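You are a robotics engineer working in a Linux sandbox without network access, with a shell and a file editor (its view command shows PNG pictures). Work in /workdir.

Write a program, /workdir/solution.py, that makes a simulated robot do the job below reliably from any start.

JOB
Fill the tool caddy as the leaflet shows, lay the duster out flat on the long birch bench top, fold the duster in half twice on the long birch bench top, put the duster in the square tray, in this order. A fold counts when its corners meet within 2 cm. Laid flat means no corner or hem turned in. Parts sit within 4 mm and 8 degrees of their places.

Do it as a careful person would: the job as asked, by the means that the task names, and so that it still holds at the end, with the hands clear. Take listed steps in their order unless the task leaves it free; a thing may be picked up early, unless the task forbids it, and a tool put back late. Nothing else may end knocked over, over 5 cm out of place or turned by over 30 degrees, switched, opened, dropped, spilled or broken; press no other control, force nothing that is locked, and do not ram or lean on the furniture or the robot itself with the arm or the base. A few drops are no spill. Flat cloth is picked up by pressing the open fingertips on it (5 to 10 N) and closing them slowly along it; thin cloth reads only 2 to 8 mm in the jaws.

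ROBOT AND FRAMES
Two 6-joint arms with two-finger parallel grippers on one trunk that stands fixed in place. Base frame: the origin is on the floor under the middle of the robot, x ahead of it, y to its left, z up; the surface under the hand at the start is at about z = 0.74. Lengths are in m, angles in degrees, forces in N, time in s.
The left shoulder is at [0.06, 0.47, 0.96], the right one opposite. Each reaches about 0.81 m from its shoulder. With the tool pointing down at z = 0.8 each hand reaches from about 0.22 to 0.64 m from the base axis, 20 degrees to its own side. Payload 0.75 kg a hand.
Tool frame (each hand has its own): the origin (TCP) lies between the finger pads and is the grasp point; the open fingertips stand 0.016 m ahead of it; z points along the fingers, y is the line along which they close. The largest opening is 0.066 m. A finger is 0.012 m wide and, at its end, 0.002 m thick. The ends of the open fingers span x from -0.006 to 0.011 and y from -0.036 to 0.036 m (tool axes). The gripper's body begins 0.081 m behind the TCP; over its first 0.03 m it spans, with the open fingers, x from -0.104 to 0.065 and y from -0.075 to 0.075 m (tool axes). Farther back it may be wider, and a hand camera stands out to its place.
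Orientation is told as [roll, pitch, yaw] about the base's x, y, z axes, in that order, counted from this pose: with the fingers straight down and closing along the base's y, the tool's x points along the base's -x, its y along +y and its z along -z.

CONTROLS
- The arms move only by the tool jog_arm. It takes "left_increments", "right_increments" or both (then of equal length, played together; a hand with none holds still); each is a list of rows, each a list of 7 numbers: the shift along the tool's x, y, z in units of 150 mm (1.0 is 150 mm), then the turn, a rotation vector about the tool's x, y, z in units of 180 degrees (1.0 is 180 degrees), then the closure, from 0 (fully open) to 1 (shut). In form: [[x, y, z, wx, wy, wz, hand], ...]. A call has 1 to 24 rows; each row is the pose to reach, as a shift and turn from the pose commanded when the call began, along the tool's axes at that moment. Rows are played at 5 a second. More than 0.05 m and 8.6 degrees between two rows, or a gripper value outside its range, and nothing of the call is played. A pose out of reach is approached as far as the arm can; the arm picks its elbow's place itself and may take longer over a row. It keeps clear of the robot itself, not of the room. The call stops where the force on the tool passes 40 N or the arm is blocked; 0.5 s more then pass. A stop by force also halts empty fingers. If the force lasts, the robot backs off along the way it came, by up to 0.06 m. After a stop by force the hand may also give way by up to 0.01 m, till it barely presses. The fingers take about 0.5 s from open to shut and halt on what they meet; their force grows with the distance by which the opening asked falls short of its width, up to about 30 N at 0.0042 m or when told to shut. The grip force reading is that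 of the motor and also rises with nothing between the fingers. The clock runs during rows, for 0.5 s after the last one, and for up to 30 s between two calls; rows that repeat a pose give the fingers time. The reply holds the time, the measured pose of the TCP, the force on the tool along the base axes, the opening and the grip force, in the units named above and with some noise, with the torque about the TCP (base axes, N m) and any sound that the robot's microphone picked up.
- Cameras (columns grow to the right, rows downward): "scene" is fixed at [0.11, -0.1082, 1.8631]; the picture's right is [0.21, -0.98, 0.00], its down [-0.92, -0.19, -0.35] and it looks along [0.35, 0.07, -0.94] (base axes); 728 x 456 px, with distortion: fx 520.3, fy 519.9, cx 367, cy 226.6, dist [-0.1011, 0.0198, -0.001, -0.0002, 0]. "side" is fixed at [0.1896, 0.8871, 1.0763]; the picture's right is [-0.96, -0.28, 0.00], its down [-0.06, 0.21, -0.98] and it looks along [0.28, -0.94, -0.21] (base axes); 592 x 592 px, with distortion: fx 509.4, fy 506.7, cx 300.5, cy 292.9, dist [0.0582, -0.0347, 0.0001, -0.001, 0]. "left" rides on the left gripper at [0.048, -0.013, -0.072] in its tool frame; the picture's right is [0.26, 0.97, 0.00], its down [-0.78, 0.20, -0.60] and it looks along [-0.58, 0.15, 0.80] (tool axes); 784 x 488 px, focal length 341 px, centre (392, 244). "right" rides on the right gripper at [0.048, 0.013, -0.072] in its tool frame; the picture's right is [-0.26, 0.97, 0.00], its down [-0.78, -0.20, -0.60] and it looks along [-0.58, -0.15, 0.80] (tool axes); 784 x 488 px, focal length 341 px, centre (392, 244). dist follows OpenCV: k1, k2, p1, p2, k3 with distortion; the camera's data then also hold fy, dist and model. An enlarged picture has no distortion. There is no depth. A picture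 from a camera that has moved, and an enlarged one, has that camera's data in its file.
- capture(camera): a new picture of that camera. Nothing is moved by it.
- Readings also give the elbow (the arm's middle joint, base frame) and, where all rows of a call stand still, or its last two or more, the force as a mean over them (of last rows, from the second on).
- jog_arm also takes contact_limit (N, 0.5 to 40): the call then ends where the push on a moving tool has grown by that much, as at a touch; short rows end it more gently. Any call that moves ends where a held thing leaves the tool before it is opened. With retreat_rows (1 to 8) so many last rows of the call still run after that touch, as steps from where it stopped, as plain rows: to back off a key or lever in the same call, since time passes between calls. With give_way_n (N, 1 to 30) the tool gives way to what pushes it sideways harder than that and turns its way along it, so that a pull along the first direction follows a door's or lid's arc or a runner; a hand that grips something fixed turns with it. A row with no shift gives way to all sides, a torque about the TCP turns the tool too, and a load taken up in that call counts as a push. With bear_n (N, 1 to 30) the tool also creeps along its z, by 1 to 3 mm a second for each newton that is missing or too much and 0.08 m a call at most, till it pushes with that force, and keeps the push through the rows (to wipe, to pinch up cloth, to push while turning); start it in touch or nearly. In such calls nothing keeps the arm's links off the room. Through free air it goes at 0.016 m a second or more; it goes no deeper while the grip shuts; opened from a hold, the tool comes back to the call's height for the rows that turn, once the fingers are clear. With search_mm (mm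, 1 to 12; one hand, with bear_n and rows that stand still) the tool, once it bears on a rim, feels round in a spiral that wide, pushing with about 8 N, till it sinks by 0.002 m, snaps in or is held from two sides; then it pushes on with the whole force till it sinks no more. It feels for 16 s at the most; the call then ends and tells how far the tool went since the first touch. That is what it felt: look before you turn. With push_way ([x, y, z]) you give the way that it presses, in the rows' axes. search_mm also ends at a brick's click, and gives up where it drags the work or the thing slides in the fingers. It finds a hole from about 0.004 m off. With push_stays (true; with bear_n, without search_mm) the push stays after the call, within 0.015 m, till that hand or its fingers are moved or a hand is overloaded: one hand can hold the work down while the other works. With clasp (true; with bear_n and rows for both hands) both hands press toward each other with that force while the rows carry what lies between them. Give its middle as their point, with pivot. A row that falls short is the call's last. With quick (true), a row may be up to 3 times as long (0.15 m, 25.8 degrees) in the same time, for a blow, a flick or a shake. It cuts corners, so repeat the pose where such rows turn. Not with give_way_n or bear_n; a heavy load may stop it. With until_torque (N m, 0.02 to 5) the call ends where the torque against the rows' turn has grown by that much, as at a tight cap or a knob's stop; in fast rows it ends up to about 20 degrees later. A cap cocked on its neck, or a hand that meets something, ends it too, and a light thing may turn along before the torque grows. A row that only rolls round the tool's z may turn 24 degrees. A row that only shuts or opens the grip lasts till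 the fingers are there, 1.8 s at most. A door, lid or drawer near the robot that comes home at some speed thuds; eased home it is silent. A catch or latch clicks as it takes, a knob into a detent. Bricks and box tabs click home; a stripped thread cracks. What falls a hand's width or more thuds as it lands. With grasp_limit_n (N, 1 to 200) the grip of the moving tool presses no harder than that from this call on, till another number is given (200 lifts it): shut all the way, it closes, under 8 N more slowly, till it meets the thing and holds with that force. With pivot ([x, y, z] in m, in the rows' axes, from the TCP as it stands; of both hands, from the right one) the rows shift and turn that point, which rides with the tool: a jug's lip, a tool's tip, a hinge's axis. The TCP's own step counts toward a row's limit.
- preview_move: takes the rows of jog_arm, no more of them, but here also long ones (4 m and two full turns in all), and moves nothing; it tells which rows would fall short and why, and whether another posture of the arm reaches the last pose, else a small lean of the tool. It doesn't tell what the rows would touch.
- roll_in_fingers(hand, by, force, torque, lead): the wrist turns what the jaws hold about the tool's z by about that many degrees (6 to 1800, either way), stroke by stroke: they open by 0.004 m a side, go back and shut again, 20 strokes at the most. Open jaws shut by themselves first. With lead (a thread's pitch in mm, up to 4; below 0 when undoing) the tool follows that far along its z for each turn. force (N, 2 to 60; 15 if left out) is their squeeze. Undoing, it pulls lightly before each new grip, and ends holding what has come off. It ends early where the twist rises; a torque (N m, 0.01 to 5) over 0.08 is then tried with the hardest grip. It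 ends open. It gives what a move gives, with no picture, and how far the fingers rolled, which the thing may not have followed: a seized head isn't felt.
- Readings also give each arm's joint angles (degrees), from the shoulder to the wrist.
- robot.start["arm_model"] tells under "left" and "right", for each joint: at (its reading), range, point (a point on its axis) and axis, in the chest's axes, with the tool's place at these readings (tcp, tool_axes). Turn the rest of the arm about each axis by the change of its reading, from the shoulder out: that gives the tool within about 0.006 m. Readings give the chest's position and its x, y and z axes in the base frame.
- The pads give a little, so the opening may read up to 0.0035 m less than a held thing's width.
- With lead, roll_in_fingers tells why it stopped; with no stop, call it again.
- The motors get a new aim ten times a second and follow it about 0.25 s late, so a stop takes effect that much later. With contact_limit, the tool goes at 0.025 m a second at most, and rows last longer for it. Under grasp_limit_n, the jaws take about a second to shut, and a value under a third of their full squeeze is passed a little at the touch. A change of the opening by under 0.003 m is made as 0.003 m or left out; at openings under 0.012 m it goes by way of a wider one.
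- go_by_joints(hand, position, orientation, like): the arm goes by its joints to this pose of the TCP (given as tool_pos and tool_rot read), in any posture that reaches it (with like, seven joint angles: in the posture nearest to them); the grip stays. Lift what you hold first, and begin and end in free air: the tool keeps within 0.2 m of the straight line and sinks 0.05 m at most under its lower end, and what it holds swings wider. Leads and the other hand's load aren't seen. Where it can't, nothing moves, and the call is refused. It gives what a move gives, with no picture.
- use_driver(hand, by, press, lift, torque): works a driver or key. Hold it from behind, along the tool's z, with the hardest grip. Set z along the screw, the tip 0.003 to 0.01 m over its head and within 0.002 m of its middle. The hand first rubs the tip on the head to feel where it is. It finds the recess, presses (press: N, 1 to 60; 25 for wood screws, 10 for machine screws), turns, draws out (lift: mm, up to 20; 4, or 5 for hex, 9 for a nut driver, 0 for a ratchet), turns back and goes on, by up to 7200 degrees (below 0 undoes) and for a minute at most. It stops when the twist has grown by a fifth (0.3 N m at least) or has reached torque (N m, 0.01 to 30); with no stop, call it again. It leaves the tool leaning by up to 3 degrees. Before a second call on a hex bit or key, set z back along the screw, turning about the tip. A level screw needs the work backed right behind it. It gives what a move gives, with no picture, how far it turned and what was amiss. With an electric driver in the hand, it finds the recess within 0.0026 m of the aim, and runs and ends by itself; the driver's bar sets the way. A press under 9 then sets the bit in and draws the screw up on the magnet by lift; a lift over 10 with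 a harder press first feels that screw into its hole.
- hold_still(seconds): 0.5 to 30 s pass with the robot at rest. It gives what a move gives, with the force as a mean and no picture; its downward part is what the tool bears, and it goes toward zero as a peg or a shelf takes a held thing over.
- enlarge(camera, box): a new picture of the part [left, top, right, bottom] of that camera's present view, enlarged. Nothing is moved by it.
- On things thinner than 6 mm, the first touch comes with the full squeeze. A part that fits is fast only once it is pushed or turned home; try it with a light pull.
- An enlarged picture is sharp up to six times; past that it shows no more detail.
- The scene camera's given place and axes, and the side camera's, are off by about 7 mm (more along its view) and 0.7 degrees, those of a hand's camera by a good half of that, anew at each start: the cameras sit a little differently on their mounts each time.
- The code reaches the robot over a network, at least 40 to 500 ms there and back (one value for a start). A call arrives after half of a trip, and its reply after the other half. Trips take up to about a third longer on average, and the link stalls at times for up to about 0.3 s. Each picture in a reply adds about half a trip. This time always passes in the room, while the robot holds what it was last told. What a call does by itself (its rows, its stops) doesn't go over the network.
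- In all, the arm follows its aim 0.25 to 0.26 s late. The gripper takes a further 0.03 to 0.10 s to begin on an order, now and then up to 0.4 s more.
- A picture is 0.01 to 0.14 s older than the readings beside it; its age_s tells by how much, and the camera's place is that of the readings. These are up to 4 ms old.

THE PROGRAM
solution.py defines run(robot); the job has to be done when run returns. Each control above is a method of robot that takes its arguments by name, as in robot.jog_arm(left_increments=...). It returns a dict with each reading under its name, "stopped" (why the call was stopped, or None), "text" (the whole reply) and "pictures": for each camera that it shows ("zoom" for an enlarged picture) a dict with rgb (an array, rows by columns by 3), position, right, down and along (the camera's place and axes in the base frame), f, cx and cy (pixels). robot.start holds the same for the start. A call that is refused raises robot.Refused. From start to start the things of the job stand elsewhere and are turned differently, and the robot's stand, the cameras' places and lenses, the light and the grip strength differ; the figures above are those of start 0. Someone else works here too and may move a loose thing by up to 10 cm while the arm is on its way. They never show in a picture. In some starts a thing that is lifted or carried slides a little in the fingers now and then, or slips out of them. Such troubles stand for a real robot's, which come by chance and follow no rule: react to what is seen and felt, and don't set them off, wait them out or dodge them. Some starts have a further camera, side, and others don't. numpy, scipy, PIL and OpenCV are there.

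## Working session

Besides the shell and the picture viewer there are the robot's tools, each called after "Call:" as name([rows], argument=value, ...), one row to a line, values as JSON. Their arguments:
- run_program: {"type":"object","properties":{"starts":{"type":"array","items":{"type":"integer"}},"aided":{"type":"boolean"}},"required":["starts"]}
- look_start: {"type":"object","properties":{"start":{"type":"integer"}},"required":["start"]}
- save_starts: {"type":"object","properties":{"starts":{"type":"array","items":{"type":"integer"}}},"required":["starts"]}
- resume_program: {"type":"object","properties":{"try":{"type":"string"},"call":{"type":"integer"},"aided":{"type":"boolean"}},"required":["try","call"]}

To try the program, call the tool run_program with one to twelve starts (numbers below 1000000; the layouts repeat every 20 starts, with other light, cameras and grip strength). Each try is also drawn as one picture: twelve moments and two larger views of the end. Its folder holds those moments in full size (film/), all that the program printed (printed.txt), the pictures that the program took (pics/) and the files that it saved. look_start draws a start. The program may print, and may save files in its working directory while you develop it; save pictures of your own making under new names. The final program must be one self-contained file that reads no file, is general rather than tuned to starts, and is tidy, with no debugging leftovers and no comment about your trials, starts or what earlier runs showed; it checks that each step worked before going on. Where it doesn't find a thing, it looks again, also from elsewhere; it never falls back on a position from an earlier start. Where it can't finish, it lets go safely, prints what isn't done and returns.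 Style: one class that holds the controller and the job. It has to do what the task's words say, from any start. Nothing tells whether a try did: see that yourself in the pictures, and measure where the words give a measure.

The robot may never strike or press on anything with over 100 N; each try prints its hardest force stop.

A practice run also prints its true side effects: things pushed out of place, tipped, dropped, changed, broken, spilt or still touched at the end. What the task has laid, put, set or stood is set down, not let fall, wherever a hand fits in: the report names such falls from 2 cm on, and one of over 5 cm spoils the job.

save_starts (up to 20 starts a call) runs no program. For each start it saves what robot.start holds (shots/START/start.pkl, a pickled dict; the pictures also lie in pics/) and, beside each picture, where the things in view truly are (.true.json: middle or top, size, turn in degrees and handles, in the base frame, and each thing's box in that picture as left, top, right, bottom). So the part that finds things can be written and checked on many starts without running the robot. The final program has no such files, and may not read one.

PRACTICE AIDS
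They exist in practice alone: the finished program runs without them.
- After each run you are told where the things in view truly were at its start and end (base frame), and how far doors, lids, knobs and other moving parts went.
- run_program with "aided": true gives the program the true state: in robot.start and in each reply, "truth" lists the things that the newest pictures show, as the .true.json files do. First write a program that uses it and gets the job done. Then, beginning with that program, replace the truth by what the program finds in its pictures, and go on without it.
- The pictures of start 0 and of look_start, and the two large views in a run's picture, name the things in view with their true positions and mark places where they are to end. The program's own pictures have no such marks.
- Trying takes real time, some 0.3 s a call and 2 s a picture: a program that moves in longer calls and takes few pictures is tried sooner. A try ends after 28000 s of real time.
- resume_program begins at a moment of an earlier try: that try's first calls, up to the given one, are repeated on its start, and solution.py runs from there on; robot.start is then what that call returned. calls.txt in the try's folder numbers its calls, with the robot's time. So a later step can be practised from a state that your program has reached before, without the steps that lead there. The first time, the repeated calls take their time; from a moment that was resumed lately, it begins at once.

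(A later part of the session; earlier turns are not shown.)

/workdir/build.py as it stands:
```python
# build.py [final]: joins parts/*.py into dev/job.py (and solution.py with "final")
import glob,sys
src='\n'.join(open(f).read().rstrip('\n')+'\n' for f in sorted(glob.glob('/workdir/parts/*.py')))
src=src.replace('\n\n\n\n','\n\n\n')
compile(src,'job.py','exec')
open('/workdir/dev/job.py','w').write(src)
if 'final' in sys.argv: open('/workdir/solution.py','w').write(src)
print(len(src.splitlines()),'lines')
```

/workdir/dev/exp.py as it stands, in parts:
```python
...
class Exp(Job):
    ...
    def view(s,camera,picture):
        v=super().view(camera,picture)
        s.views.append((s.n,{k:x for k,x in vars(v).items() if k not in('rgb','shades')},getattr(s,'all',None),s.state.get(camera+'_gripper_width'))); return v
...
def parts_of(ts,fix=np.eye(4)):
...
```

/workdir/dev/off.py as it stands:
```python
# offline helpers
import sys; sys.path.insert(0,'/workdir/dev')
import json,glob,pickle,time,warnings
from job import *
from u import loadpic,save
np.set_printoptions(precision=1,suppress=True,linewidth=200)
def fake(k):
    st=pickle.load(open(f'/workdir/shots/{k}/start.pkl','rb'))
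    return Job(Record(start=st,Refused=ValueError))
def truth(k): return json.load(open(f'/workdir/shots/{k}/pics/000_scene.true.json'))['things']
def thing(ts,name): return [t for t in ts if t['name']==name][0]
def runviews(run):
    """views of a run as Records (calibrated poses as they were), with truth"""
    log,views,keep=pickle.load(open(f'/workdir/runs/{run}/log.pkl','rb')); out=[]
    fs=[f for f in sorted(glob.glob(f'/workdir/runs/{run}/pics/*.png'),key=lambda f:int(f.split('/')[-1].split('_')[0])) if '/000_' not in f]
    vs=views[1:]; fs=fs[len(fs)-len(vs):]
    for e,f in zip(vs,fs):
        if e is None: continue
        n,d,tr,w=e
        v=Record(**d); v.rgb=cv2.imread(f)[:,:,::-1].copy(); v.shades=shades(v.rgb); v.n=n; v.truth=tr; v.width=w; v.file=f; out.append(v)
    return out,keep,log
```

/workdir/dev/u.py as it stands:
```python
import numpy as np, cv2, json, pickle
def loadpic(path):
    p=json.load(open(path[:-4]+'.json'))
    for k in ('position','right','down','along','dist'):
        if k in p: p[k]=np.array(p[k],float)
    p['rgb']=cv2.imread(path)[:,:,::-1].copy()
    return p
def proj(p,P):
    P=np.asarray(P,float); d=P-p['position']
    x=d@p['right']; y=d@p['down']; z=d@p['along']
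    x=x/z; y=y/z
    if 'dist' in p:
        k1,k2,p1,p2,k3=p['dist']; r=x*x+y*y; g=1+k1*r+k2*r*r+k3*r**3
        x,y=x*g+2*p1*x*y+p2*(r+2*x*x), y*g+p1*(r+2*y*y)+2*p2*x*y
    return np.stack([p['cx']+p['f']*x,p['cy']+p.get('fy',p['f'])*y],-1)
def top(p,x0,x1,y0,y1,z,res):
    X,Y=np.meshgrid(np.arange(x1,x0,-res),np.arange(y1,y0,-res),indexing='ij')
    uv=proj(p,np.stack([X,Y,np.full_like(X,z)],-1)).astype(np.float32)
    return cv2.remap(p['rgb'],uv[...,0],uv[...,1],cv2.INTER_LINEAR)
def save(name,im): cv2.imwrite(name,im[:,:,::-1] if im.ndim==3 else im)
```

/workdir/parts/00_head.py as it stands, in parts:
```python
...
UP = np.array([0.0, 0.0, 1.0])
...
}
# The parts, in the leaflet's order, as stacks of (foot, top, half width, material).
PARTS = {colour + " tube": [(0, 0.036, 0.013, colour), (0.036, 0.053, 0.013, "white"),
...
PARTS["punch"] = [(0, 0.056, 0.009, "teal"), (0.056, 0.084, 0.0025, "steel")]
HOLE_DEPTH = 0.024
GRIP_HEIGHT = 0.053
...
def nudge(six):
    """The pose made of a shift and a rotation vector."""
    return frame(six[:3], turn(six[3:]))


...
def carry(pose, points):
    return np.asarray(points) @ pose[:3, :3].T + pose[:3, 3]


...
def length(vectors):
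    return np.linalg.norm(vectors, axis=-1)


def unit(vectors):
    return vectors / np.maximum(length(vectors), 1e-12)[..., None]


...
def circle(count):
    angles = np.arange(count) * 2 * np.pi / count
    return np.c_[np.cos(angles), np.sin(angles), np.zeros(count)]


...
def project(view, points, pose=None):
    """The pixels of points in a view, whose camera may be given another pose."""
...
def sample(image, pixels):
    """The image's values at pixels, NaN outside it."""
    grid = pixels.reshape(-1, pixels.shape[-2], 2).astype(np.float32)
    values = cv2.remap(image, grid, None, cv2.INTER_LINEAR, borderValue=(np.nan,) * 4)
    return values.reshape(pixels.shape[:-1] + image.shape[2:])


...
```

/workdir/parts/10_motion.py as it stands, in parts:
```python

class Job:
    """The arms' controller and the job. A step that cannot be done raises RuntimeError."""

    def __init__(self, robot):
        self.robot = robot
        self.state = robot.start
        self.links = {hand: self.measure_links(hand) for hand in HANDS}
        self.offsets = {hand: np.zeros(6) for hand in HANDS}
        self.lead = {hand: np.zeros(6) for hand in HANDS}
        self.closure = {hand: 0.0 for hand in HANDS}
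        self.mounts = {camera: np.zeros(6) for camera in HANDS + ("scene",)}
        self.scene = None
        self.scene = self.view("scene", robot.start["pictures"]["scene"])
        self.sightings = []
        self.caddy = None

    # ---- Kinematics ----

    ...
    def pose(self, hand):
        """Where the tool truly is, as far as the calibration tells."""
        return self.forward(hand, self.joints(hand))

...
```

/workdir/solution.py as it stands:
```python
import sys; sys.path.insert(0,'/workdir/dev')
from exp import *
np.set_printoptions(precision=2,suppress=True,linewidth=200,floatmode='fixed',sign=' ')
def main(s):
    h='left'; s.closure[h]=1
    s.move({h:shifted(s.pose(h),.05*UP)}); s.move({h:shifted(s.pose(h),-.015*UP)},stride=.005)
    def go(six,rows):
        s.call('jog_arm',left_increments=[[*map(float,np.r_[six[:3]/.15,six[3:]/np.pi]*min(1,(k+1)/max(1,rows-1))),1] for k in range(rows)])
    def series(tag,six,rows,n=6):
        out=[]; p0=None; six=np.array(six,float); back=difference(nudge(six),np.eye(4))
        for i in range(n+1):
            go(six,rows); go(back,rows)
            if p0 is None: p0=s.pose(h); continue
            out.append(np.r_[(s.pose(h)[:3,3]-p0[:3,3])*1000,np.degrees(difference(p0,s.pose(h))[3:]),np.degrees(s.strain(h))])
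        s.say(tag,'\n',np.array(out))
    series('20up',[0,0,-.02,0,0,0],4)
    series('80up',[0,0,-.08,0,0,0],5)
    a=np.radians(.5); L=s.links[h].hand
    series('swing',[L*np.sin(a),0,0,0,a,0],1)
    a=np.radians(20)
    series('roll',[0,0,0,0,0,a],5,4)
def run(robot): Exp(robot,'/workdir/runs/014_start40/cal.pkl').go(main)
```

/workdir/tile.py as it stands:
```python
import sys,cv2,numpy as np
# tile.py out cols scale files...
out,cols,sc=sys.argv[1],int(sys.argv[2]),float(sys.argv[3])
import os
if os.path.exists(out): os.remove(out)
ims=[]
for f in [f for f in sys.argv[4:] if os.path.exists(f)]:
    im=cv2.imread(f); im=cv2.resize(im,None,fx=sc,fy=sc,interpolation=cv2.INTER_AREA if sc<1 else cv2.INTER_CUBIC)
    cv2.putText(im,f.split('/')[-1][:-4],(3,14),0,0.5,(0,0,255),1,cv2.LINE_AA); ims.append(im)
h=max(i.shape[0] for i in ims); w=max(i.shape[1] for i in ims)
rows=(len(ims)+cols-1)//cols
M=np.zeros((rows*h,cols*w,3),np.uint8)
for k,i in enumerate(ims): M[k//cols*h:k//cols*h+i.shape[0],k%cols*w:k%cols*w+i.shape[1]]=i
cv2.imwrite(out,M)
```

```bash
cd /workdir && cut -c1-190 runs/014_start40/out.txt | sed -n 51,70p; cut -c1-190 runs/014_start47/out.txt | grep -A11 -E "(dropper|punch) left" | grep -v -E "hover|low|after"; ls runs/014_start47/pics/*left.png | tr '\n' ' ' | sed 's#runs/014_start47/pics/##g'
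```

```text
[143 201s 161r] dropper left 2.0 12.0
[146 206s 165r] hover dropper c [-170.2   29.1    6. ] tilt 0 yaw -168.0 in tool [13.3  1.1 65.2] F [2.6, -2.7, 0.7] w 0.0409 0.0
[151 210s 168r] low dropper c [-170.2   29.1    6. ] tilt 0 yaw -168.0 in tool [ 2.  -0.2 12.6] F [0.7, 1.5, -3.8] w 0.0409 0.0
[153 213s 170r] shut dropper c [-171.2   28.1    6. ] tilt 1 yaw -168.0 in tool [ 3.8 -0.7 13. ] F [0.8, -1.0, 0.1] w 0.0232 15.9
[156 219s 176r] over dropper c [-1.  2. 51.] tilt 1 yaw -89.0 in tool [ 5.2 -0.3 12.8] F [1.3, -0.7, 3.1] w 0.0232 15.6
[163 225s 181r] rim dropper c [-1. -1. 43.] tilt 1 yaw -89.0 in tool [ 4.8 -0.1 12. ] F [-1.8, 2.9, 1.2] w 0.0232 16.0
[163 225s 181r] foot [-0.4 -0.6  2.2]
[164 227s 182r] foot 0.008 [ 0.1 -0.2 -7.9] [-1.9, 1.4, 2.6]
[165 228s 184r] foot 0.018 [  0.1  -0.6 -16.8] [0.5, -0.8, 2.8]
[166 230s 186r] foot 0.031 [  2.5  -1.1 -24.6] [2.3, -3.5, 11.8]
[167 230s 186r] in dropper c [ 1. -1. 16.] tilt 0 yaw -90.0 in tool [ 5.5  0.3 12.1] F [2.3, -3.5, 11.8] w 0.0232 16.2
[170 234s 189r] after dropper c [ 1. -1. 16.] tilt 0 yaw -90.0 in tool [14.6 -1.3 61.8] F [0.2, -1.9, -4.6] w 0.0362 0.1
[172 239s 193r] no plan punch
[173 239s 194r] {'black tube': [1.0, 0.0, -24.0], 'blue tube': [1.0, 0.0, -24.0], 'red tube': [-26.2, 27.9, 13.0], 'yellow tube': [1.0, -1.0, -24.0], 'dropper': [1.0, -1.0, -24.0], 'punch': 
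[150 245s 183r] dropper left 0.7 12.0
[158 257s 192r] shut dropper c [-85.  79.   6.] tilt 1 yaw 170.0 in tool [ 2.2 -0.4 11.7] F [-1.4, -0.5, 3.5] w 0.0234 13.9
[160 261s 196r] over dropper c [ 1.  1. 53.] tilt 1 yaw 180.0 in tool [ 1.9  0.5 11.6] F [0.2, 0.0, 3.2] w 0.0234 14.0
[166 268s 202r] rim dropper c [ 1. -1. 40.] tilt 1 yaw 180.0 in tool [ 1.  -0.9 12. ] F [-3.1, 3.3, 0.5] w 0.0234 13.5
[166 268s 202r] foot [-0.2 -0.2  0.1]
[167 270s 203r] foot 0.008 [ 1.5 -1.5 -0.6] [0.9, 0.7, 14.2]
[168 273s 205r] foot 0.018 [  5.8  -1.6 -10.2] [-1.4, 1.8, 18.1]
[169 275s 208r] foot 0.031 [  9.   -2.1 -23. ] [1.9, 1.5, 20.1]
[170 275s 209r] in dropper c [ 2.  1. 38.] tilt 6 yaw 180.0 in tool [ 1.   1.4 -9.9] F [1.9, 1.5, 20.1] w 0.0238 15.4
[175 285s 216r] punch left 0.2 8.0
[185 299s 228r] shut punch c [-81.3  56.    8. ] tilt 1 yaw -90.0 in tool [ 2.2 -1.   8.2] F [0.2, 0.2, 2.3] w 0.0172 13.4
[187 304s 232r] over punch c [-1. -1. 58.] tilt 1 yaw -76.0 in tool [1.9 0.1 8. ] F [1.6, -0.8, 2.6] w 0.0172 13.5
[194 312s 240r] rim punch c [ 1. -1. 42.] tilt 1 yaw -76.0 in tool [ 2.  -0.2  8.3] F [-4.9, 2.4, 2.4] w 0.0172 14.1
[194 312s 240r] foot [ 1.3 -1.1  0. ]
[195 314s 242r] foot 0.008 [ 0.7 -0.8 -6.8] [0.5, -1.0, 2.6]
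[196 316s 244r] foot 0.018 [  0.4  -0.6 -17.4] [0.9, -1.4, 3.4]
[197 318s 246r] foot 0.031 [  2.4  -1.1 -24. ] [-0.8, 0.5, 9.7]
[198 318s 247r] in punch c [ 2. -0. 18.] tilt 0 yaw -76.0 in tool [1.8 0.4 8.2] F [-0.8, 0.5, 9.7] w 0.0172 13.1
000_left.png 006_left.png 009_left.png 011_left.png 014_left.png 018_left.png 020_left.png 023_left.png 052_left.png 057_left.png 059_left.png 062_left.png 070_left.png 075_left.png 079_left.png 085_left.png 094_left.png 096_left.png 099_left.png 107_left.png 111_left.png 115_left.png 121_left.png 129_left.png 131_left.png 134_left.png 141_left.png 146_left.png 149_left.png 155_left.png 158_left.png 161_left.png 163_left.png 171_left.png 175_left.png 178_left.png 184_left.png 187_left.png 189_left.png 192_left.png 198_left.png 203_left.png 206_left.png 212_left.png 217_left.png 219_left.png 221_left.png 229_left.png 233_left.png 237_left.png 
```

```bash
cd /workdir && P=runs/014_start47/pics; python tile.py v/a.png 3 0.75 $P/052_left.png $P/057_left.png $P/062_left.png $P/184_left.png $P/189_left.png $P/192_left.png $P/212_left.png $P/221_left.png $P/229_left.png
```

```text
(no output)
```

View /workdir/v/a.png

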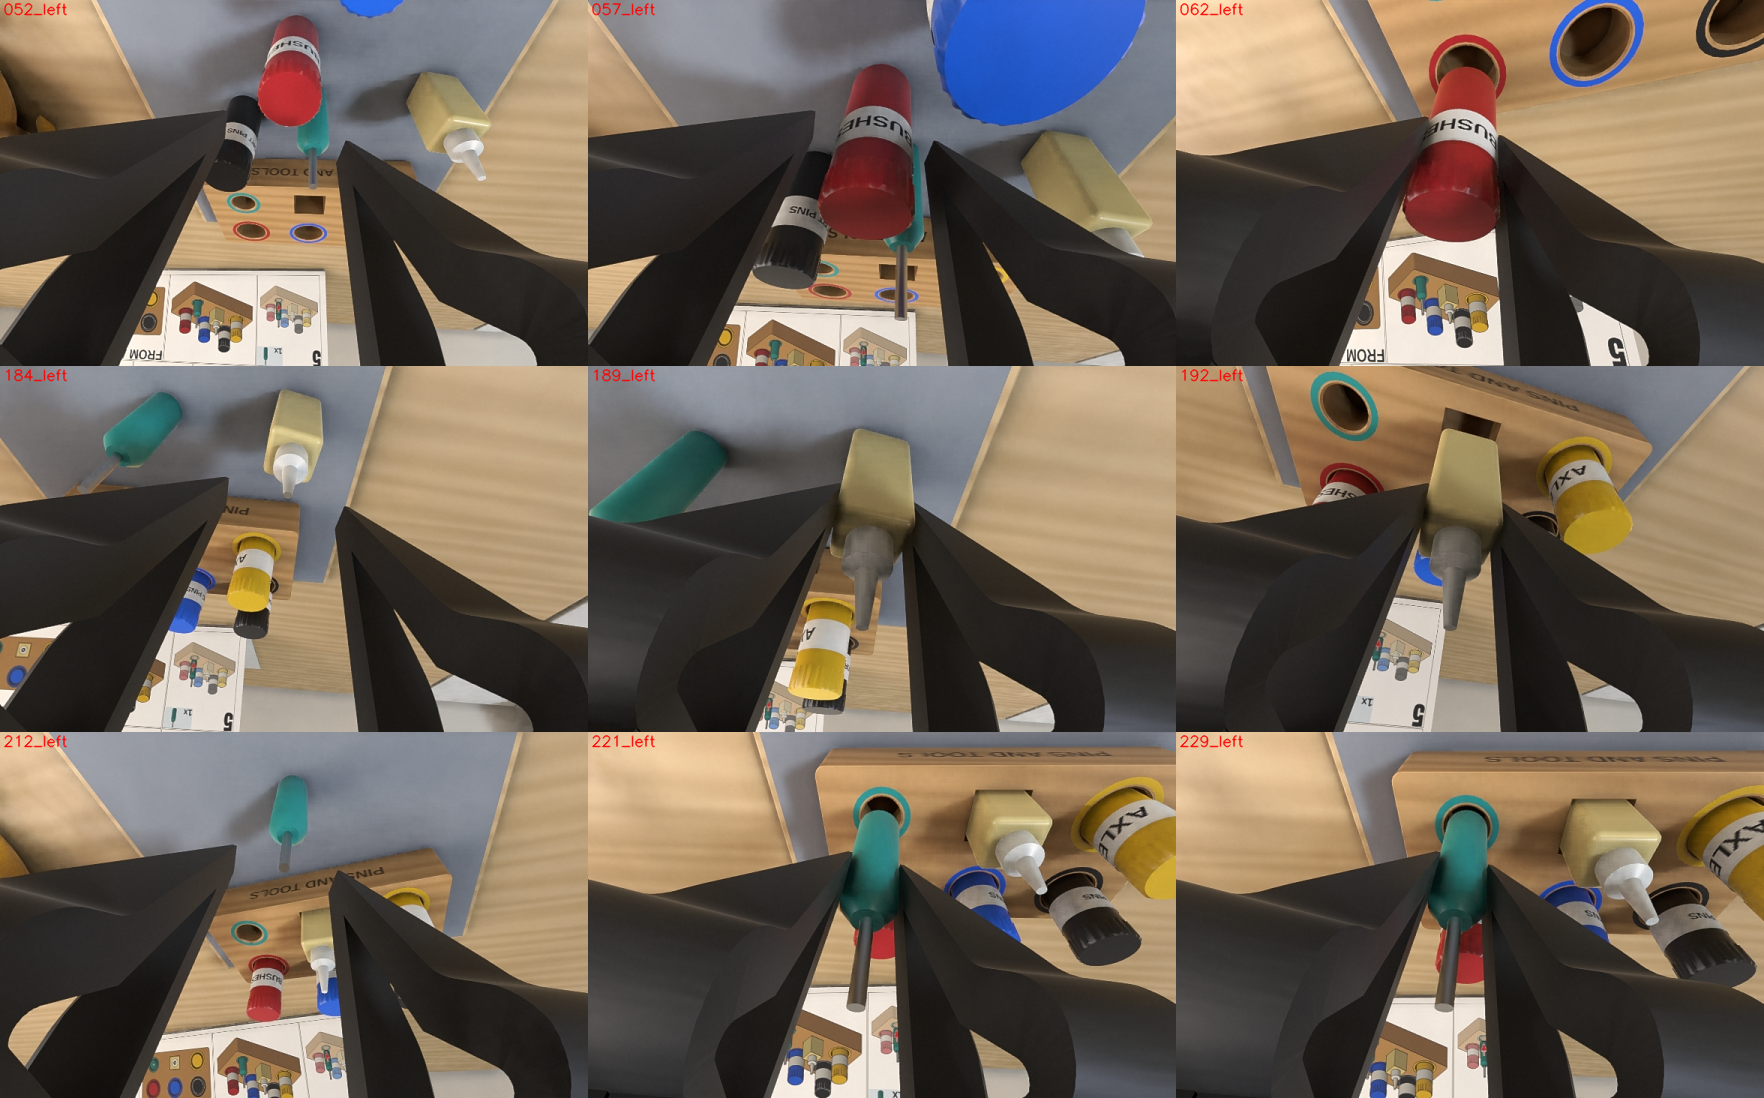

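```bash
cd /workdir && python - <<'E'
s=open('parts/00_head.py').read()
a=s.index("# The parts, in the leaflet's order"); b=s.index("HOLE_DEPTH")
s=s[:a]+'''# The parts, in the leaflet's order. Each is a profile of (height, half width, material up to there).
PARTS = {colour + " tube": [(0, 0.013, colour), (0.036, 0.013, colour), (0.053, 0.013, "white"),
                            (0.056, 0.0135, colour), (0.068, 0.0135, colour), (0.068, 0, colour)]
         for colour in ("red", "blue", "black", "yellow")}
PARTS["dropper"] = [(0, 0.012, "cream"), (0.052, 0.012, "cream"), (0.054, 0.007, "cream"),
                    (0.062, 0.007, "white"), (0.066, 0.003, "white"), (0.08, 0.0013, "white"),
                    (0.08, 0, "white")]
PARTS["punch"] = [(0, 0.009, "teal"), (0.05, 0.009, "teal"), (0.056, 0.004, "teal"),
                  (0.056, 0.002, "teal"), (0.084, 0.002, "steel"), (0.084, 0, "steel")]
'''+s[b:]
s=s.replace('''class Job:''','''def mesh(profile):
    """The facets of a part, and each facet's four borders, which run anticlockwise round it."""
    rims = [(0, 0, profile[0][2])]
    for height, radius, material in profile:
        pieces = 1 + int((height - rims[-1][0]) / 0.007)
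        rims += [(*rim, material) for rim in np.linspace(rims[-1][:2], (height, radius), pieces + 1)[1:]]
    spokes = circle(24)
    square = np.minimum(1 / np.abs(spokes).max(1, keepdims=True), 1.34)
    corners = np.array([spokes * radius * (square if material == "cream" and radius > 0.01 else 1)
                        + height * UP for height, radius, material in rims])
    onward = np.roll(corners, -1, 1)
    starts = np.array([corners[:-1], onward[:-1], onward[1:], corners[1:]]).reshape(4, -1, 3)
    index = np.arange(starts.shape[1]).reshape(-1, 24)
    beyond = np.array([np.r_[index[:1], index[:-1]], np.roll(index, -1, 1),
                       np.r_[index[1:], index[-1:]], np.roll(index, 1, 1)]).ravel()
    middles, normals = starts.mean(0), np.cross(starts[2] - starts[0], starts[3] - starts[1])
    own = np.tile(index.ravel(), 4)
    return Record(middles=middles, normals=normals, own=own, beyond=beyond,
                  materials=np.repeat([material for *_, material in rims[1:]], 24),
                  convex=((middles[beyond] - middles[own]) * normals[own]).sum(1) < 1e-12,
                  ends=np.stack([starts, np.roll(starts, -1, 0)], 2).reshape(-1, 2, 3))


class Job:''')
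open('parts/00_head.py','w').write(s)
E
cat > parts/30_parts.py <<'E'

    # ---- Seeing the parts ----

    def borders(self, view, name, poses):
        """The outlines that a part would show at some poses: its silhouette and its colour changes."""
        shape = self.shapes[name]
        eyes = np.einsum("ki,kij->kj", view.pose[:3, 3] - poses[:, :3, 3], poses[:, :3, :3])
        front = eyes @ shape.normals.T > (shape.middles * shape.normals).sum(1)
        differ = shape.materials[shape.own] != shape.materials[shape.beyond]
        which, border = np.nonzero(front[:, shape.own] & np.where(front[:, shape.beyond], differ, shape.convex))
        ends = project(view, shape.ends[border] @ poses[which, :3, :3].transpose(0, 2, 1)
                       + poses[which, None, :3, 3])
        along = ends[:, 1] - ends[:, 0]
        return Record(which=which, facet=shape.own[border], pixels=ends.mean(1), weight=length(along),
                      inward=unit(along[:, ::-1] * [1, -1]))
E
python - <<'E'
s=open('/workdir/parts/10_motion.py').read()
s=s.replace("        self.caddy = None\n","        self.caddy = None\n        self.shapes = {name: mesh(profile) for name, profile in PARTS.items()}\n")
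open('/workdir/parts/10_motion.py','w').write(s)
E
python build.py; cat > t5.py <<'E'
import sys; sys.path.insert(0,"/workdir/dev")
from off import *
from exp import parts_of
vs,keep,log=runviews('014_start47'); j=fake(7); tiles=[]
for v in vs:
    n=int(v.file.split('/')[-1][:3])
    if n not in (52,57,184,187,212,217): continue
    name={52:'red tube',57:'red tube',184:'dropper',187:'dropper'}.get(n,'punch')
    P=parts_of(vs[0].truth if 0 else truth(7),keep['fix'])[name]
    b=j.borders(v,name,P[None]); K=3
    im=cv2.resize(v.rgb,None,fx=K,fy=K,interpolation=cv2.INTER_CUBIC)
    for p,d in zip(b.pixels,b.inward):
        q=(p+.5)*K-.5; cv2.line(im,tuple(np.int32(q*16)),tuple(np.int32((q+5*d)*16)),(0,255,0),1,cv2.LINE_AA,4)
    c=np.int32(b.pixels.mean(0)*K); im=cv2.copyMakeBorder(im,500,500,500,500,0)[c[1]+500-400:c[1]+500+400,c[0]+500-150:c[0]+500+150]
    tiles.append(im)
save('v/a.png',np.hstack(tiles))
E
python t5.py
```

```text
797 linesTraceback (most recent call last):
  File "/workdir/t5.py", line 4, in <module>
    vs,keep,log=runviews('014_start47'); j=fake(7); tiles=[]
                                           ~~~~^^^
  File "/workdir/dev/off.py", line 9, in fake
    return Job(Record(start=st,Refused=ValueError))
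  File "/workdir/dev/job.py", line 183, in __init__
    self.shapes = {name: mesh(profile) for name, profile in PARTS.items()}
                         ^^^^
NameError: name 'mesh' is not defined
```

View /workdir/v/a.png

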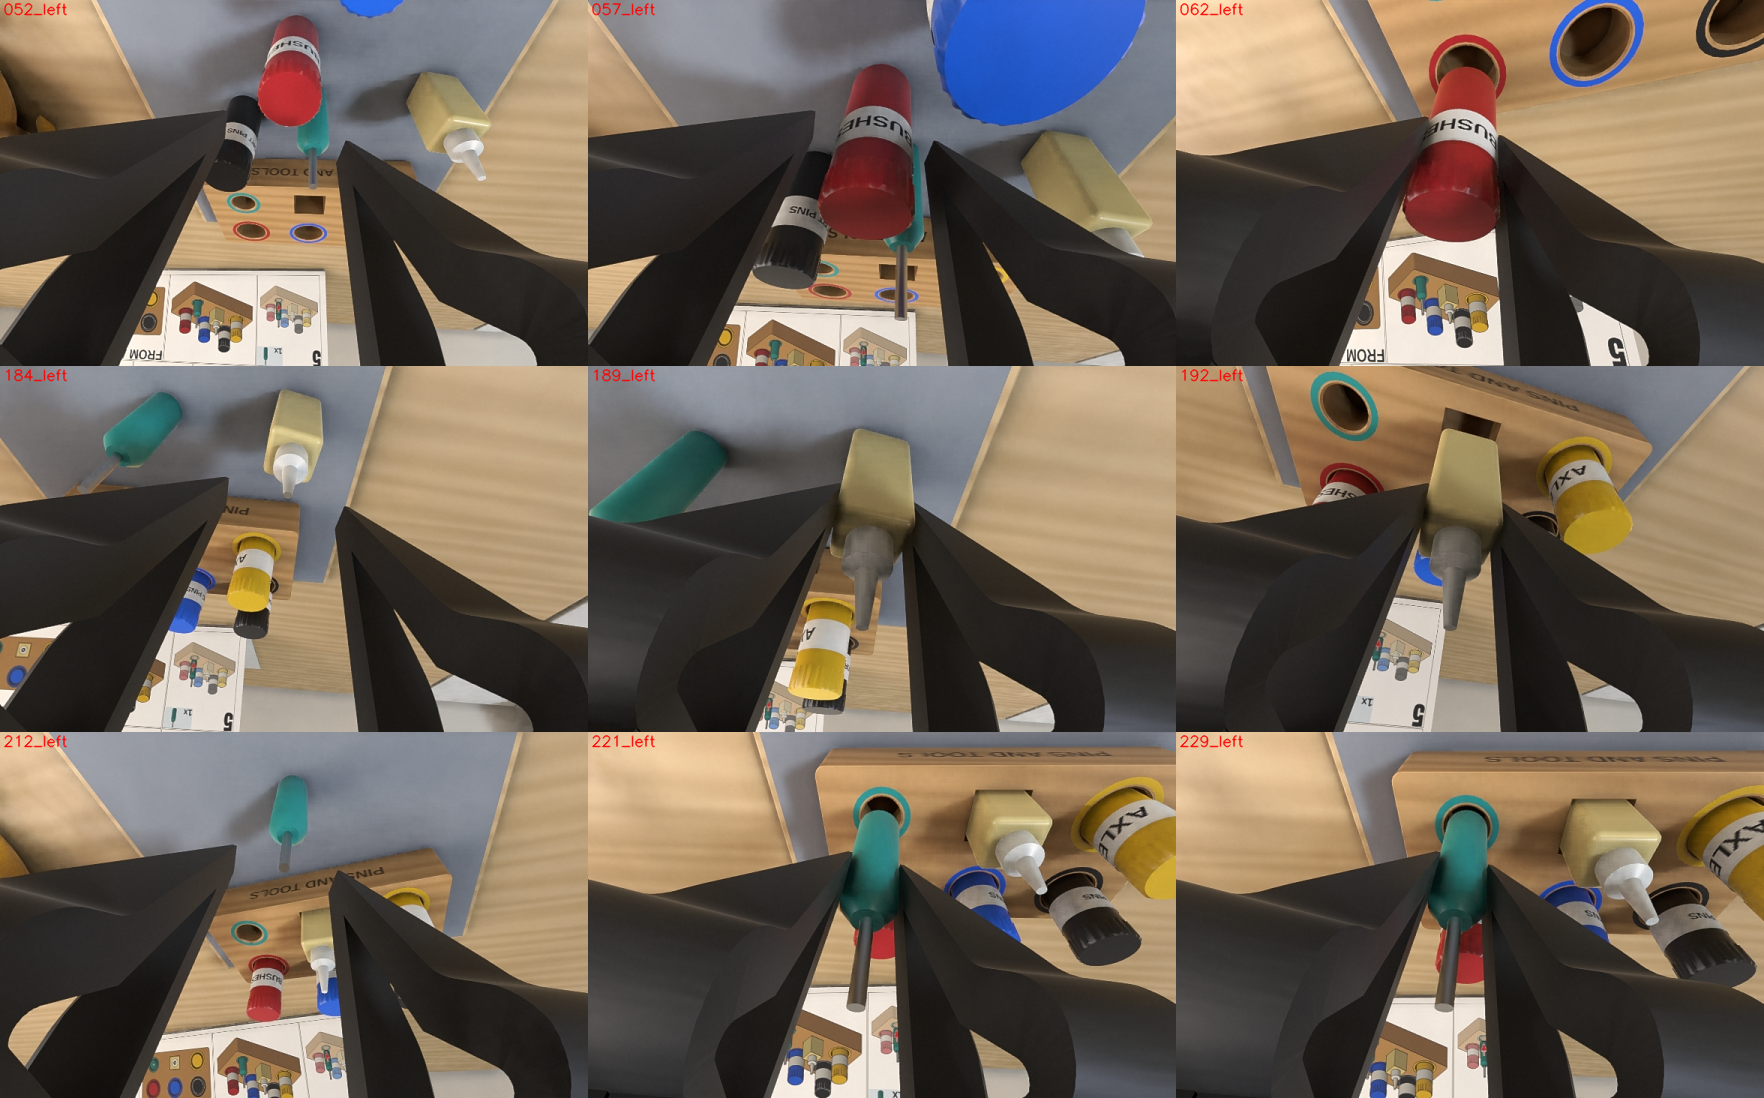

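```bash
cd /workdir && rm -f v/a.png; head -4 parts/10_motion.py; cat >> parts/00_head.py <<'E'


def mesh(profile):
    """The facets of a part, and each facet's four borders, which run anticlockwise round it."""
    rims = [(0, 0, profile[0][2])]
    for height, radius, material in profile:
        pieces = 1 + int((height - rims[-1][0]) / 0.007)
        rims += [(*rim, material) for rim in np.linspace(rims[-1][:2], (height, radius), pieces + 1)[1:]]
    spokes = circle(24)
    square = np.minimum(1 / np.abs(spokes).max(1, keepdims=True), 1.34)
    corners = np.array([spokes * radius * (square if material == "cream" and radius > 0.01 else 1)
                        + height * UP for height, radius, material in rims])
    onward = np.roll(corners, -1, 1)
    starts = np.array([corners[:-1], onward[:-1], onward[1:], corners[1:]]).reshape(4, -1, 3)
    index = np.arange(starts.shape[1]).reshape(-1, 24)
    beyond = np.array([np.r_[index[:1], index[:-1]], np.roll(index, -1, 1),
                       np.r_[index[1:], index[-1:]], np.roll(index, 1, 1)]).ravel()
    middles, normals = starts.mean(0), np.cross(starts[2] - starts[0], starts[3] - starts[1])
    own = np.tile(index.ravel(), 4)
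    return Record(middles=middles, normals=normals, own=own, beyond=beyond,
                  materials=np.repeat([material for *_, material in rims[1:]], 24),
                  convex=((middles[beyond] - middles[own]) * normals[own]).sum(1) < 1e-12,
                  ends=np.stack([starts, np.roll(starts, -1, 0)], 2).reshape(-1, 2, 3))
E
python build.py; python t5.py
```

```text
class Job:
    """The arms' controller and the job. A step that cannot be done raises RuntimeError."""

820 lines
```

View /workdir/v/a.png

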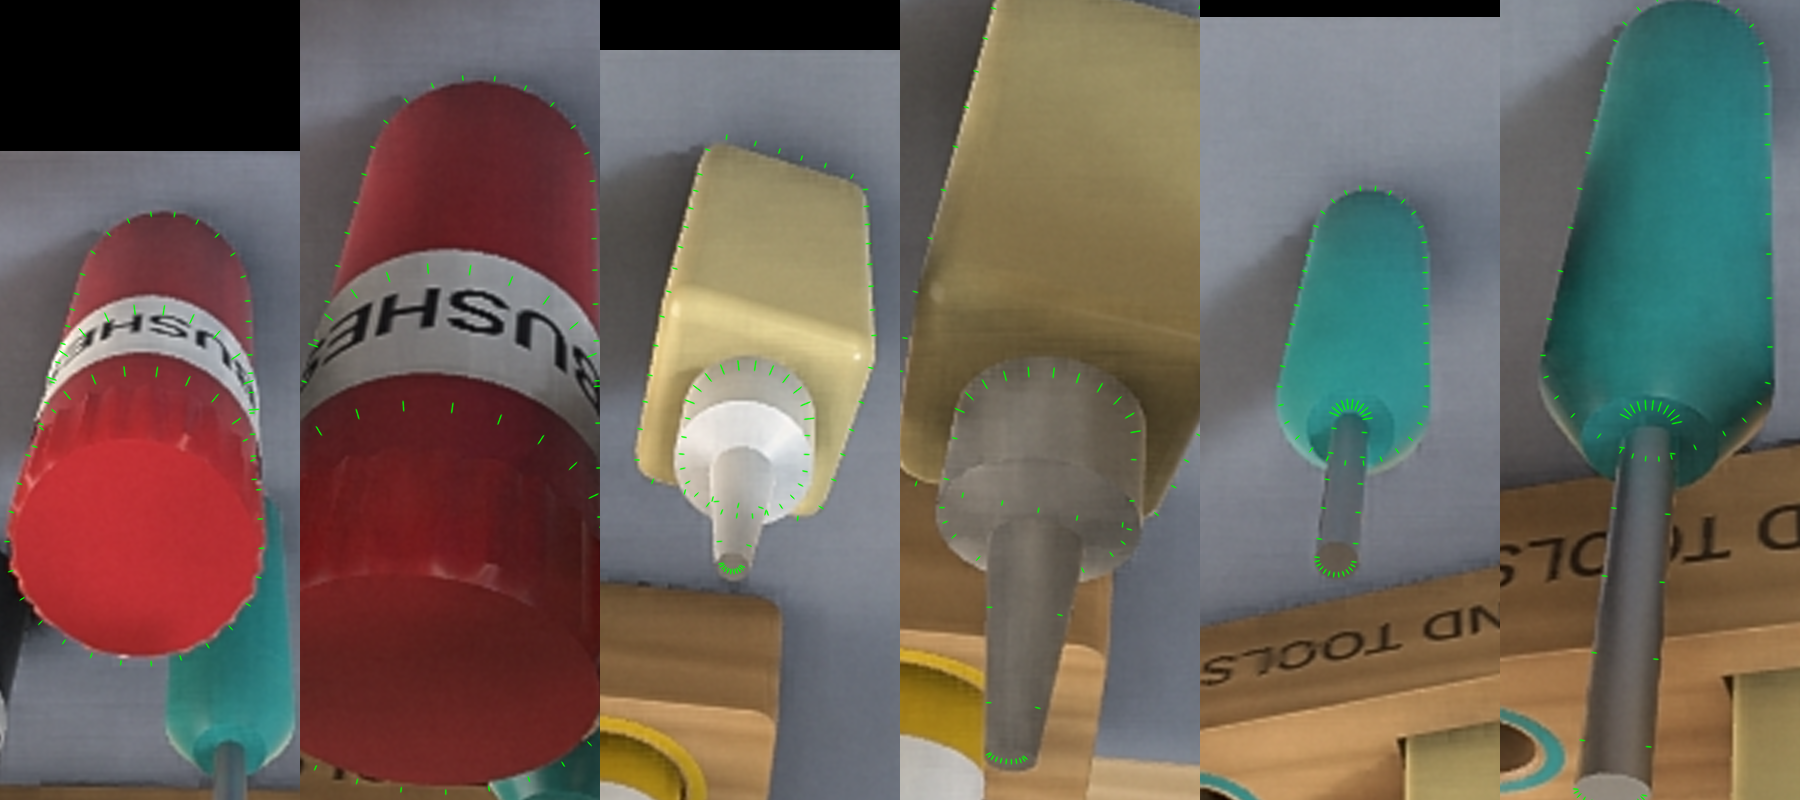

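```bash
cd /workdir && cat > t6.py <<'E'
import sys; sys.path.insert(0,"/workdir/dev")
from off import *
from exp import parts_of
from scipy.optimize import minimize
def prof(name,d):
    if 'tube' in name:
        c=name.split()[0]; return [(0,d[0],c),(.001,d[1],c),(d[2],d[1],c),(d[3],d[1],'white'),(.057,d[1],c),(.057,d[4],c),(d[5],d[4],c),(.068,d[6],c),(.068,0,c)]
    if name=='dropper': return [(0,d[0],'cream'),(.0015,d[1],'cream'),(d[2]-.0015,d[1],'cream'),(d[2],.0105,'cream'),(d[2],d[3],'cream'),(d[4],d[3],'white'),(d[5],d[6],'white'),(.08,d[7],'white'),(.08,0,'white')]
    return [(0,d[0],'teal'),(.0015,d[1],'teal'),(d[2],d[1],'teal'),(d[3],d[4],'teal'),(d[3],d[5],'teal'),(.084,d[5],'steel'),(.084,0,'steel')]
D={'tube':[.012,.013,.032,.049,.0135,.067,.013],'dropper':[.011,.012,.052,.0075,.061,.064,.003,.0017],'punch':[.008,.009,.051,.058,.004,.002]}
j=fake(7); items={k:[] for k in D}
for run in ['014_start47','014_start40']:
    vs,keep,log=runviews(run); k=int(run[-2:])%20; P=parts_of(truth(k),keep['fix']); vs=[v for v in vs if v.camera=='left']
    calls={int(l[1:].split()[0]):l.split('] ')[1].split(' c [')[0] for l in open(f'runs/{run}/out.txt') if '] hover' in l or '] low' in l}
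    for v in vs:
        if v.n in calls:
            name=calls[v.n].split(' ',1)[1]; items[name.split()[-1]].append([v,name,P[name]])
def sc(v,name,pose,r=1.):
    b=j.borders(v,name,pose[None]); im=v.blur[r]
    c=length((sample(im,b.pixels+r*b.inward)-sample(im,b.pixels-r*b.inward))*[1,1,.7]); c=np.nan_to_num(c)
    return (b.weight*c/(c+.4)).sum()/b.weight.sum()
for kind,it in items.items():
    d=np.array(D[kind])
    for v,name,P in it: v.blur={r:cv2.GaussianBlur(v.shades,(0,0),r*.8) for r in (1.,2.5)}
    def setshape(d):
        for n in {x[1] for x in it}: j.shapes[n]=mesh(prof(n,d))
    for rnd,r in enumerate((2.5,2.5,1.,1.)):
        setshape(d)
        for x in it:
            f=lambda p:-sc(x[0],x[1],x[2]@nudge([*p[:3]*1e-3,0,0,p[3]*.02]),r)+.004*p[2]**2
            p=minimize(f,np.zeros(4),method='Nelder-Mead',options=dict(initial_simplex=np.r_[np.zeros((1,4)),np.eye(4)*.4],xatol=.02,fatol=1e-4)).x
            x[2]=x[2]@nudge([*p[:3]*1e-3,0,0,p[3]*.02])
        for i in range(len(d)):
            c=[]; ds=np.arange(-8,9)*(.00025 if rnd<2 else .0001)
            for e in ds:
                dd=d.copy(); dd[i]+=e; setshape(dd); c.append(np.mean([sc(*x,r) for x in it]))
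            d[i]+=ds[np.argmax(c)]
        print(kind,len(it),d*1000,round(max(c),3))
    setshape(d); v,name,P=it[0]; b=j.borders(v,name,P[None]); print('in',np.nanmedian(sample(v.shades,b.pixels+3*b.inward),0).round(2).tolist(),'out',np.nanmedian(sample(v.shades,b.pixels-3*b.inward),0).round(2).tolist())
E
python t6.py
```

```text
tube 16 [12.8 13.  32.  49.2 13.2 67.2 12.5] 0.52
tube 16 [12.8 13.  32.  49.2 13.2 67.  12.5] 0.522
tube 16 [12.8 13.  32.1 49.2 13.2 67.  12.4] 0.434
tube 16 [12.8 13.  32.2 49.2 13.2 66.9 12.4] 0.434
in [0.6299999952316284, 0.03999999910593033, 4.550000190734863] out [0.029999999329447746, 0.05000000074505806, 4.670000076293945]
dropper 4 [ 9.  12.  51.8  7.5 61.8 66.   3.3  1.4] 0.361
dropper 4 [ 7.  12.  51.8  7.5 61.8 67.2  3.5  1.4] 0.364
dropper 4 [ 6.2 12.  51.8  7.6 61.5 67.   3.4  1.6] 0.294
dropper 4 [ 5.4 12.  51.8  7.6 61.7 67.   3.   1.6] 0.296
in [0.05999999865889549, -0.11999999731779099, 5.139999866485596] out [0.009999999776482582, -0.009999999776482582, 4.900000095367432]
punch 2 [ 6.   8.7 50.2 59.5  3.8  0. ] 0.534
punch 2 [ 4.   8.7 50.2 59.5  3.8  0. ] 0.536
punch 2 [ 3.2  8.7 50.4 59.5  3.8  0. ] 0.418
punch 2 [ 2.4  8.7 50.4 59.5  3.8  0. ] 0.419
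in [-0.6800000071525574, -0.0, 4.670000076293945] out [-0.07999999821186066, 0.05000000074505806, 4.800000190734863]
```

```bash
cd /workdir && python - <<'E'
s=open('parts/00_head.py').read()
a=s.index("PARTS = {colour"); b=s.index("HOLE_DEPTH")
s=s[:a]+'''PARTS = {colour + " tube": [(0, 0.012, colour), (0.001, 0.013, colour), (0.032, 0.013, colour),
                            (0.049, 0.013, "white"), (0.067, 0.0133, colour), (0.068, 0.0124, colour),
                            (0.068, 0, colour)] for colour in ("red", "blue", "black", "yellow")}
PARTS["dropper"] = [(0, 0.0105, "cream"), (0.0015, 0.012, "cream"), (0.0505, 0.012, "cream"),
                    (0.052, 0.0105, "cream"), (0.052, 0.0075, "cream"), (0.0615, 0.0075, "white"),
                    (0.066, 0.0032, "white"), (0.08, 0.0016, "white"), (0.08, 0, "white")]
PARTS["punch"] = [(0, 0.0078, "teal"), (0.0012, 0.009, "teal"), (0.0505, 0.009, "teal"),
                  (0.0595, 0.004, "teal"), (0.0595, 0.002, "teal"), (0.084, 0.002, "steel"),
                  (0.084, 0, "steel")]
'''+s[b:]
s=s.replace('''    return Record(middles=middles, normals=normals, own=own, beyond=beyond,
''','''    return Record(middles=middles, normals=normals, own=own, beyond=beyond,
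                  height=profile[-1][0], radius=profile[1][1],
''')
open('parts/00_head.py','w').write(s)
E
python build.py; cat > t7.py <<'E'
import sys; sys.path.insert(0,"/workdir/dev")
from off import *
from exp import parts_of
np.set_printoptions(precision=2,suppress=True,linewidth=200,floatmode='fixed',sign=' ')
j=fake(7); S={}
def add(tag,v,name,P):
    sh=j.shapes[name]; eye=carry(np.linalg.inv(P),v.pose[:3,3]); cos=(unit(eye-sh.middles)*unit(sh.normals)).sum(1); w=cos*length(sh.normals)
    c=sample(v.shades,project(v,carry(P,sh.middles)))
    for m in set(sh.materials):
        ok=(sh.materials==m)&(cos>.35)&~np.isnan(c[:,0])
        if ok.sum()>3: S.setdefault((tag,m if m!='white' else name.split()[-1]+' white'),[]).append(np.median(np.repeat(c[ok],np.int32(1+5*w[ok]/w.max()),0),0))
for k in range(20,32):
    vs,keep,log=runviews(f'013_start{k}'); v=vs[2]; P=parts_of(truth(k-20),keep['fix'])
    for n in P: add('scene',v,n,P[n])
    c=keep['caddy']
    for nm,pts in (('wood',carry(c,[(0,y,0) for y in np.linspace(-.07,.07,30)])),('board',carry(c,[(-.215,y,-.034) for y in np.linspace(-.1,.1,30)])),('bench',carry(c,[(x,.16,-.043) for x in np.linspace(-.15,.05,30)]))):
        S.setdefault(('scene',nm),[]).append(np.nanmedian(sample(v.shades,project(v,pts)),0))
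for run in ['014_start47','014_start40','014_start43']:
    vs,keep,log=runviews(run); k=int(run[-2:])%20; P=parts_of(truth(k),keep['fix']); vs=[v for v in vs if v.camera=='left']
    calls={int(l[1:].split()[0]):l.split('] ')[1].split(' c [')[0] for l in open(f'runs/{run}/out.txt') if '] hover' in l or '] low' in l or '] shut' in l}
    for v in vs:
        if v.n in calls: t,name=calls[v.n].split(' ',1); add('hand',v,name,P[name])
for k in sorted(S): a=np.array(S[k]); print(f'{k[0]:6}{k[1]:14}',len(a),np.min(a,0),np.median(a,0),np.max(a,0))
E
python t7.py
```

```text
822 lines
hand  black          9 [ 0.01 -0.03  3.91] [ 0.03 -0.00  3.99] [ 0.04  0.02  4.11]
hand  blue           9 [-0.78  0.59  4.31] [-0.54  0.71  4.46] [-0.37  0.74  4.80]
hand  cream          9 [ 0.06 -0.36  4.59] [ 0.10 -0.34  5.08] [ 0.12 -0.30  5.36]
hand  dropper white  9 [-0.01 -0.10  4.67] [ 0.03 -0.05  5.01] [ 0.07 -0.00  5.48]
hand  red            9 [ 0.41 -0.04  3.99] [ 0.89  0.03  4.21] [ 1.22  0.06  5.16]
hand  steel          6 [-0.04 -0.09  4.26] [ 0.04 -0.07  4.59] [ 0.06  0.02  4.76]
hand  teal           6 [-0.92 -0.03  4.28] [-0.84 -0.01  4.50] [-0.74 -0.01  4.69]
hand  tube white     29 [-0.02 -0.12  4.84] [ 0.02 -0.04  5.19] [ 0.08  0.01  5.44]
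hand  yellow         9 [ 0.15 -1.32  4.13] [ 0.23 -1.09  4.59] [ 0.28 -0.97  5.02]
scene bench          12 [ 0.11 -0.31  4.97] [ 0.15 -0.27  5.06] [ 0.24 -0.23  5.11]
scene black          12 [-0.03 -0.06  3.89] [ 0.02  0.02  3.93] [ 0.13  0.05  4.03]
scene blue           12 [-0.75  0.63  4.58] [-0.69  0.73  4.67] [-0.46  0.76  4.82]
scene board          12 [-0.07 -0.01  4.86] [-0.03  0.06  4.94] [ 0.07  0.10  5.01]
scene cream          12 [ 0.04 -0.37  5.03] [ 0.08 -0.30  5.11] [ 0.17 -0.25  5.14]
scene dropper white  12 [-0.02 -0.08  5.30] [ 0.02 -0.03  5.39] [ 0.09  0.01  5.48]
scene red            12 [ 1.05 -0.01  4.43] [ 1.13  0.06  4.48] [ 1.21  0.10  4.57]
scene steel          12 [-0.19 -0.09  4.75] [-0.04 -0.01  4.81] [ 0.03  0.02  4.95]
scene teal           12 [-0.86 -0.11  4.47] [-0.81 -0.05  4.59] [-0.65  0.01  4.65]
scene tube white     8 [-0.01 -0.10  5.11] [ 0.05 -0.04  5.37] [ 0.10  0.01  5.47]
scene wood           12 [ 0.20 -0.44  4.90] [ 0.24 -0.39  4.95] [ 0.33 -0.35  5.02]
scene yellow         12 [ 0.16 -1.35  4.85] [ 0.20 -1.23  4.89] [ 0.28 -0.72  5.00]
```

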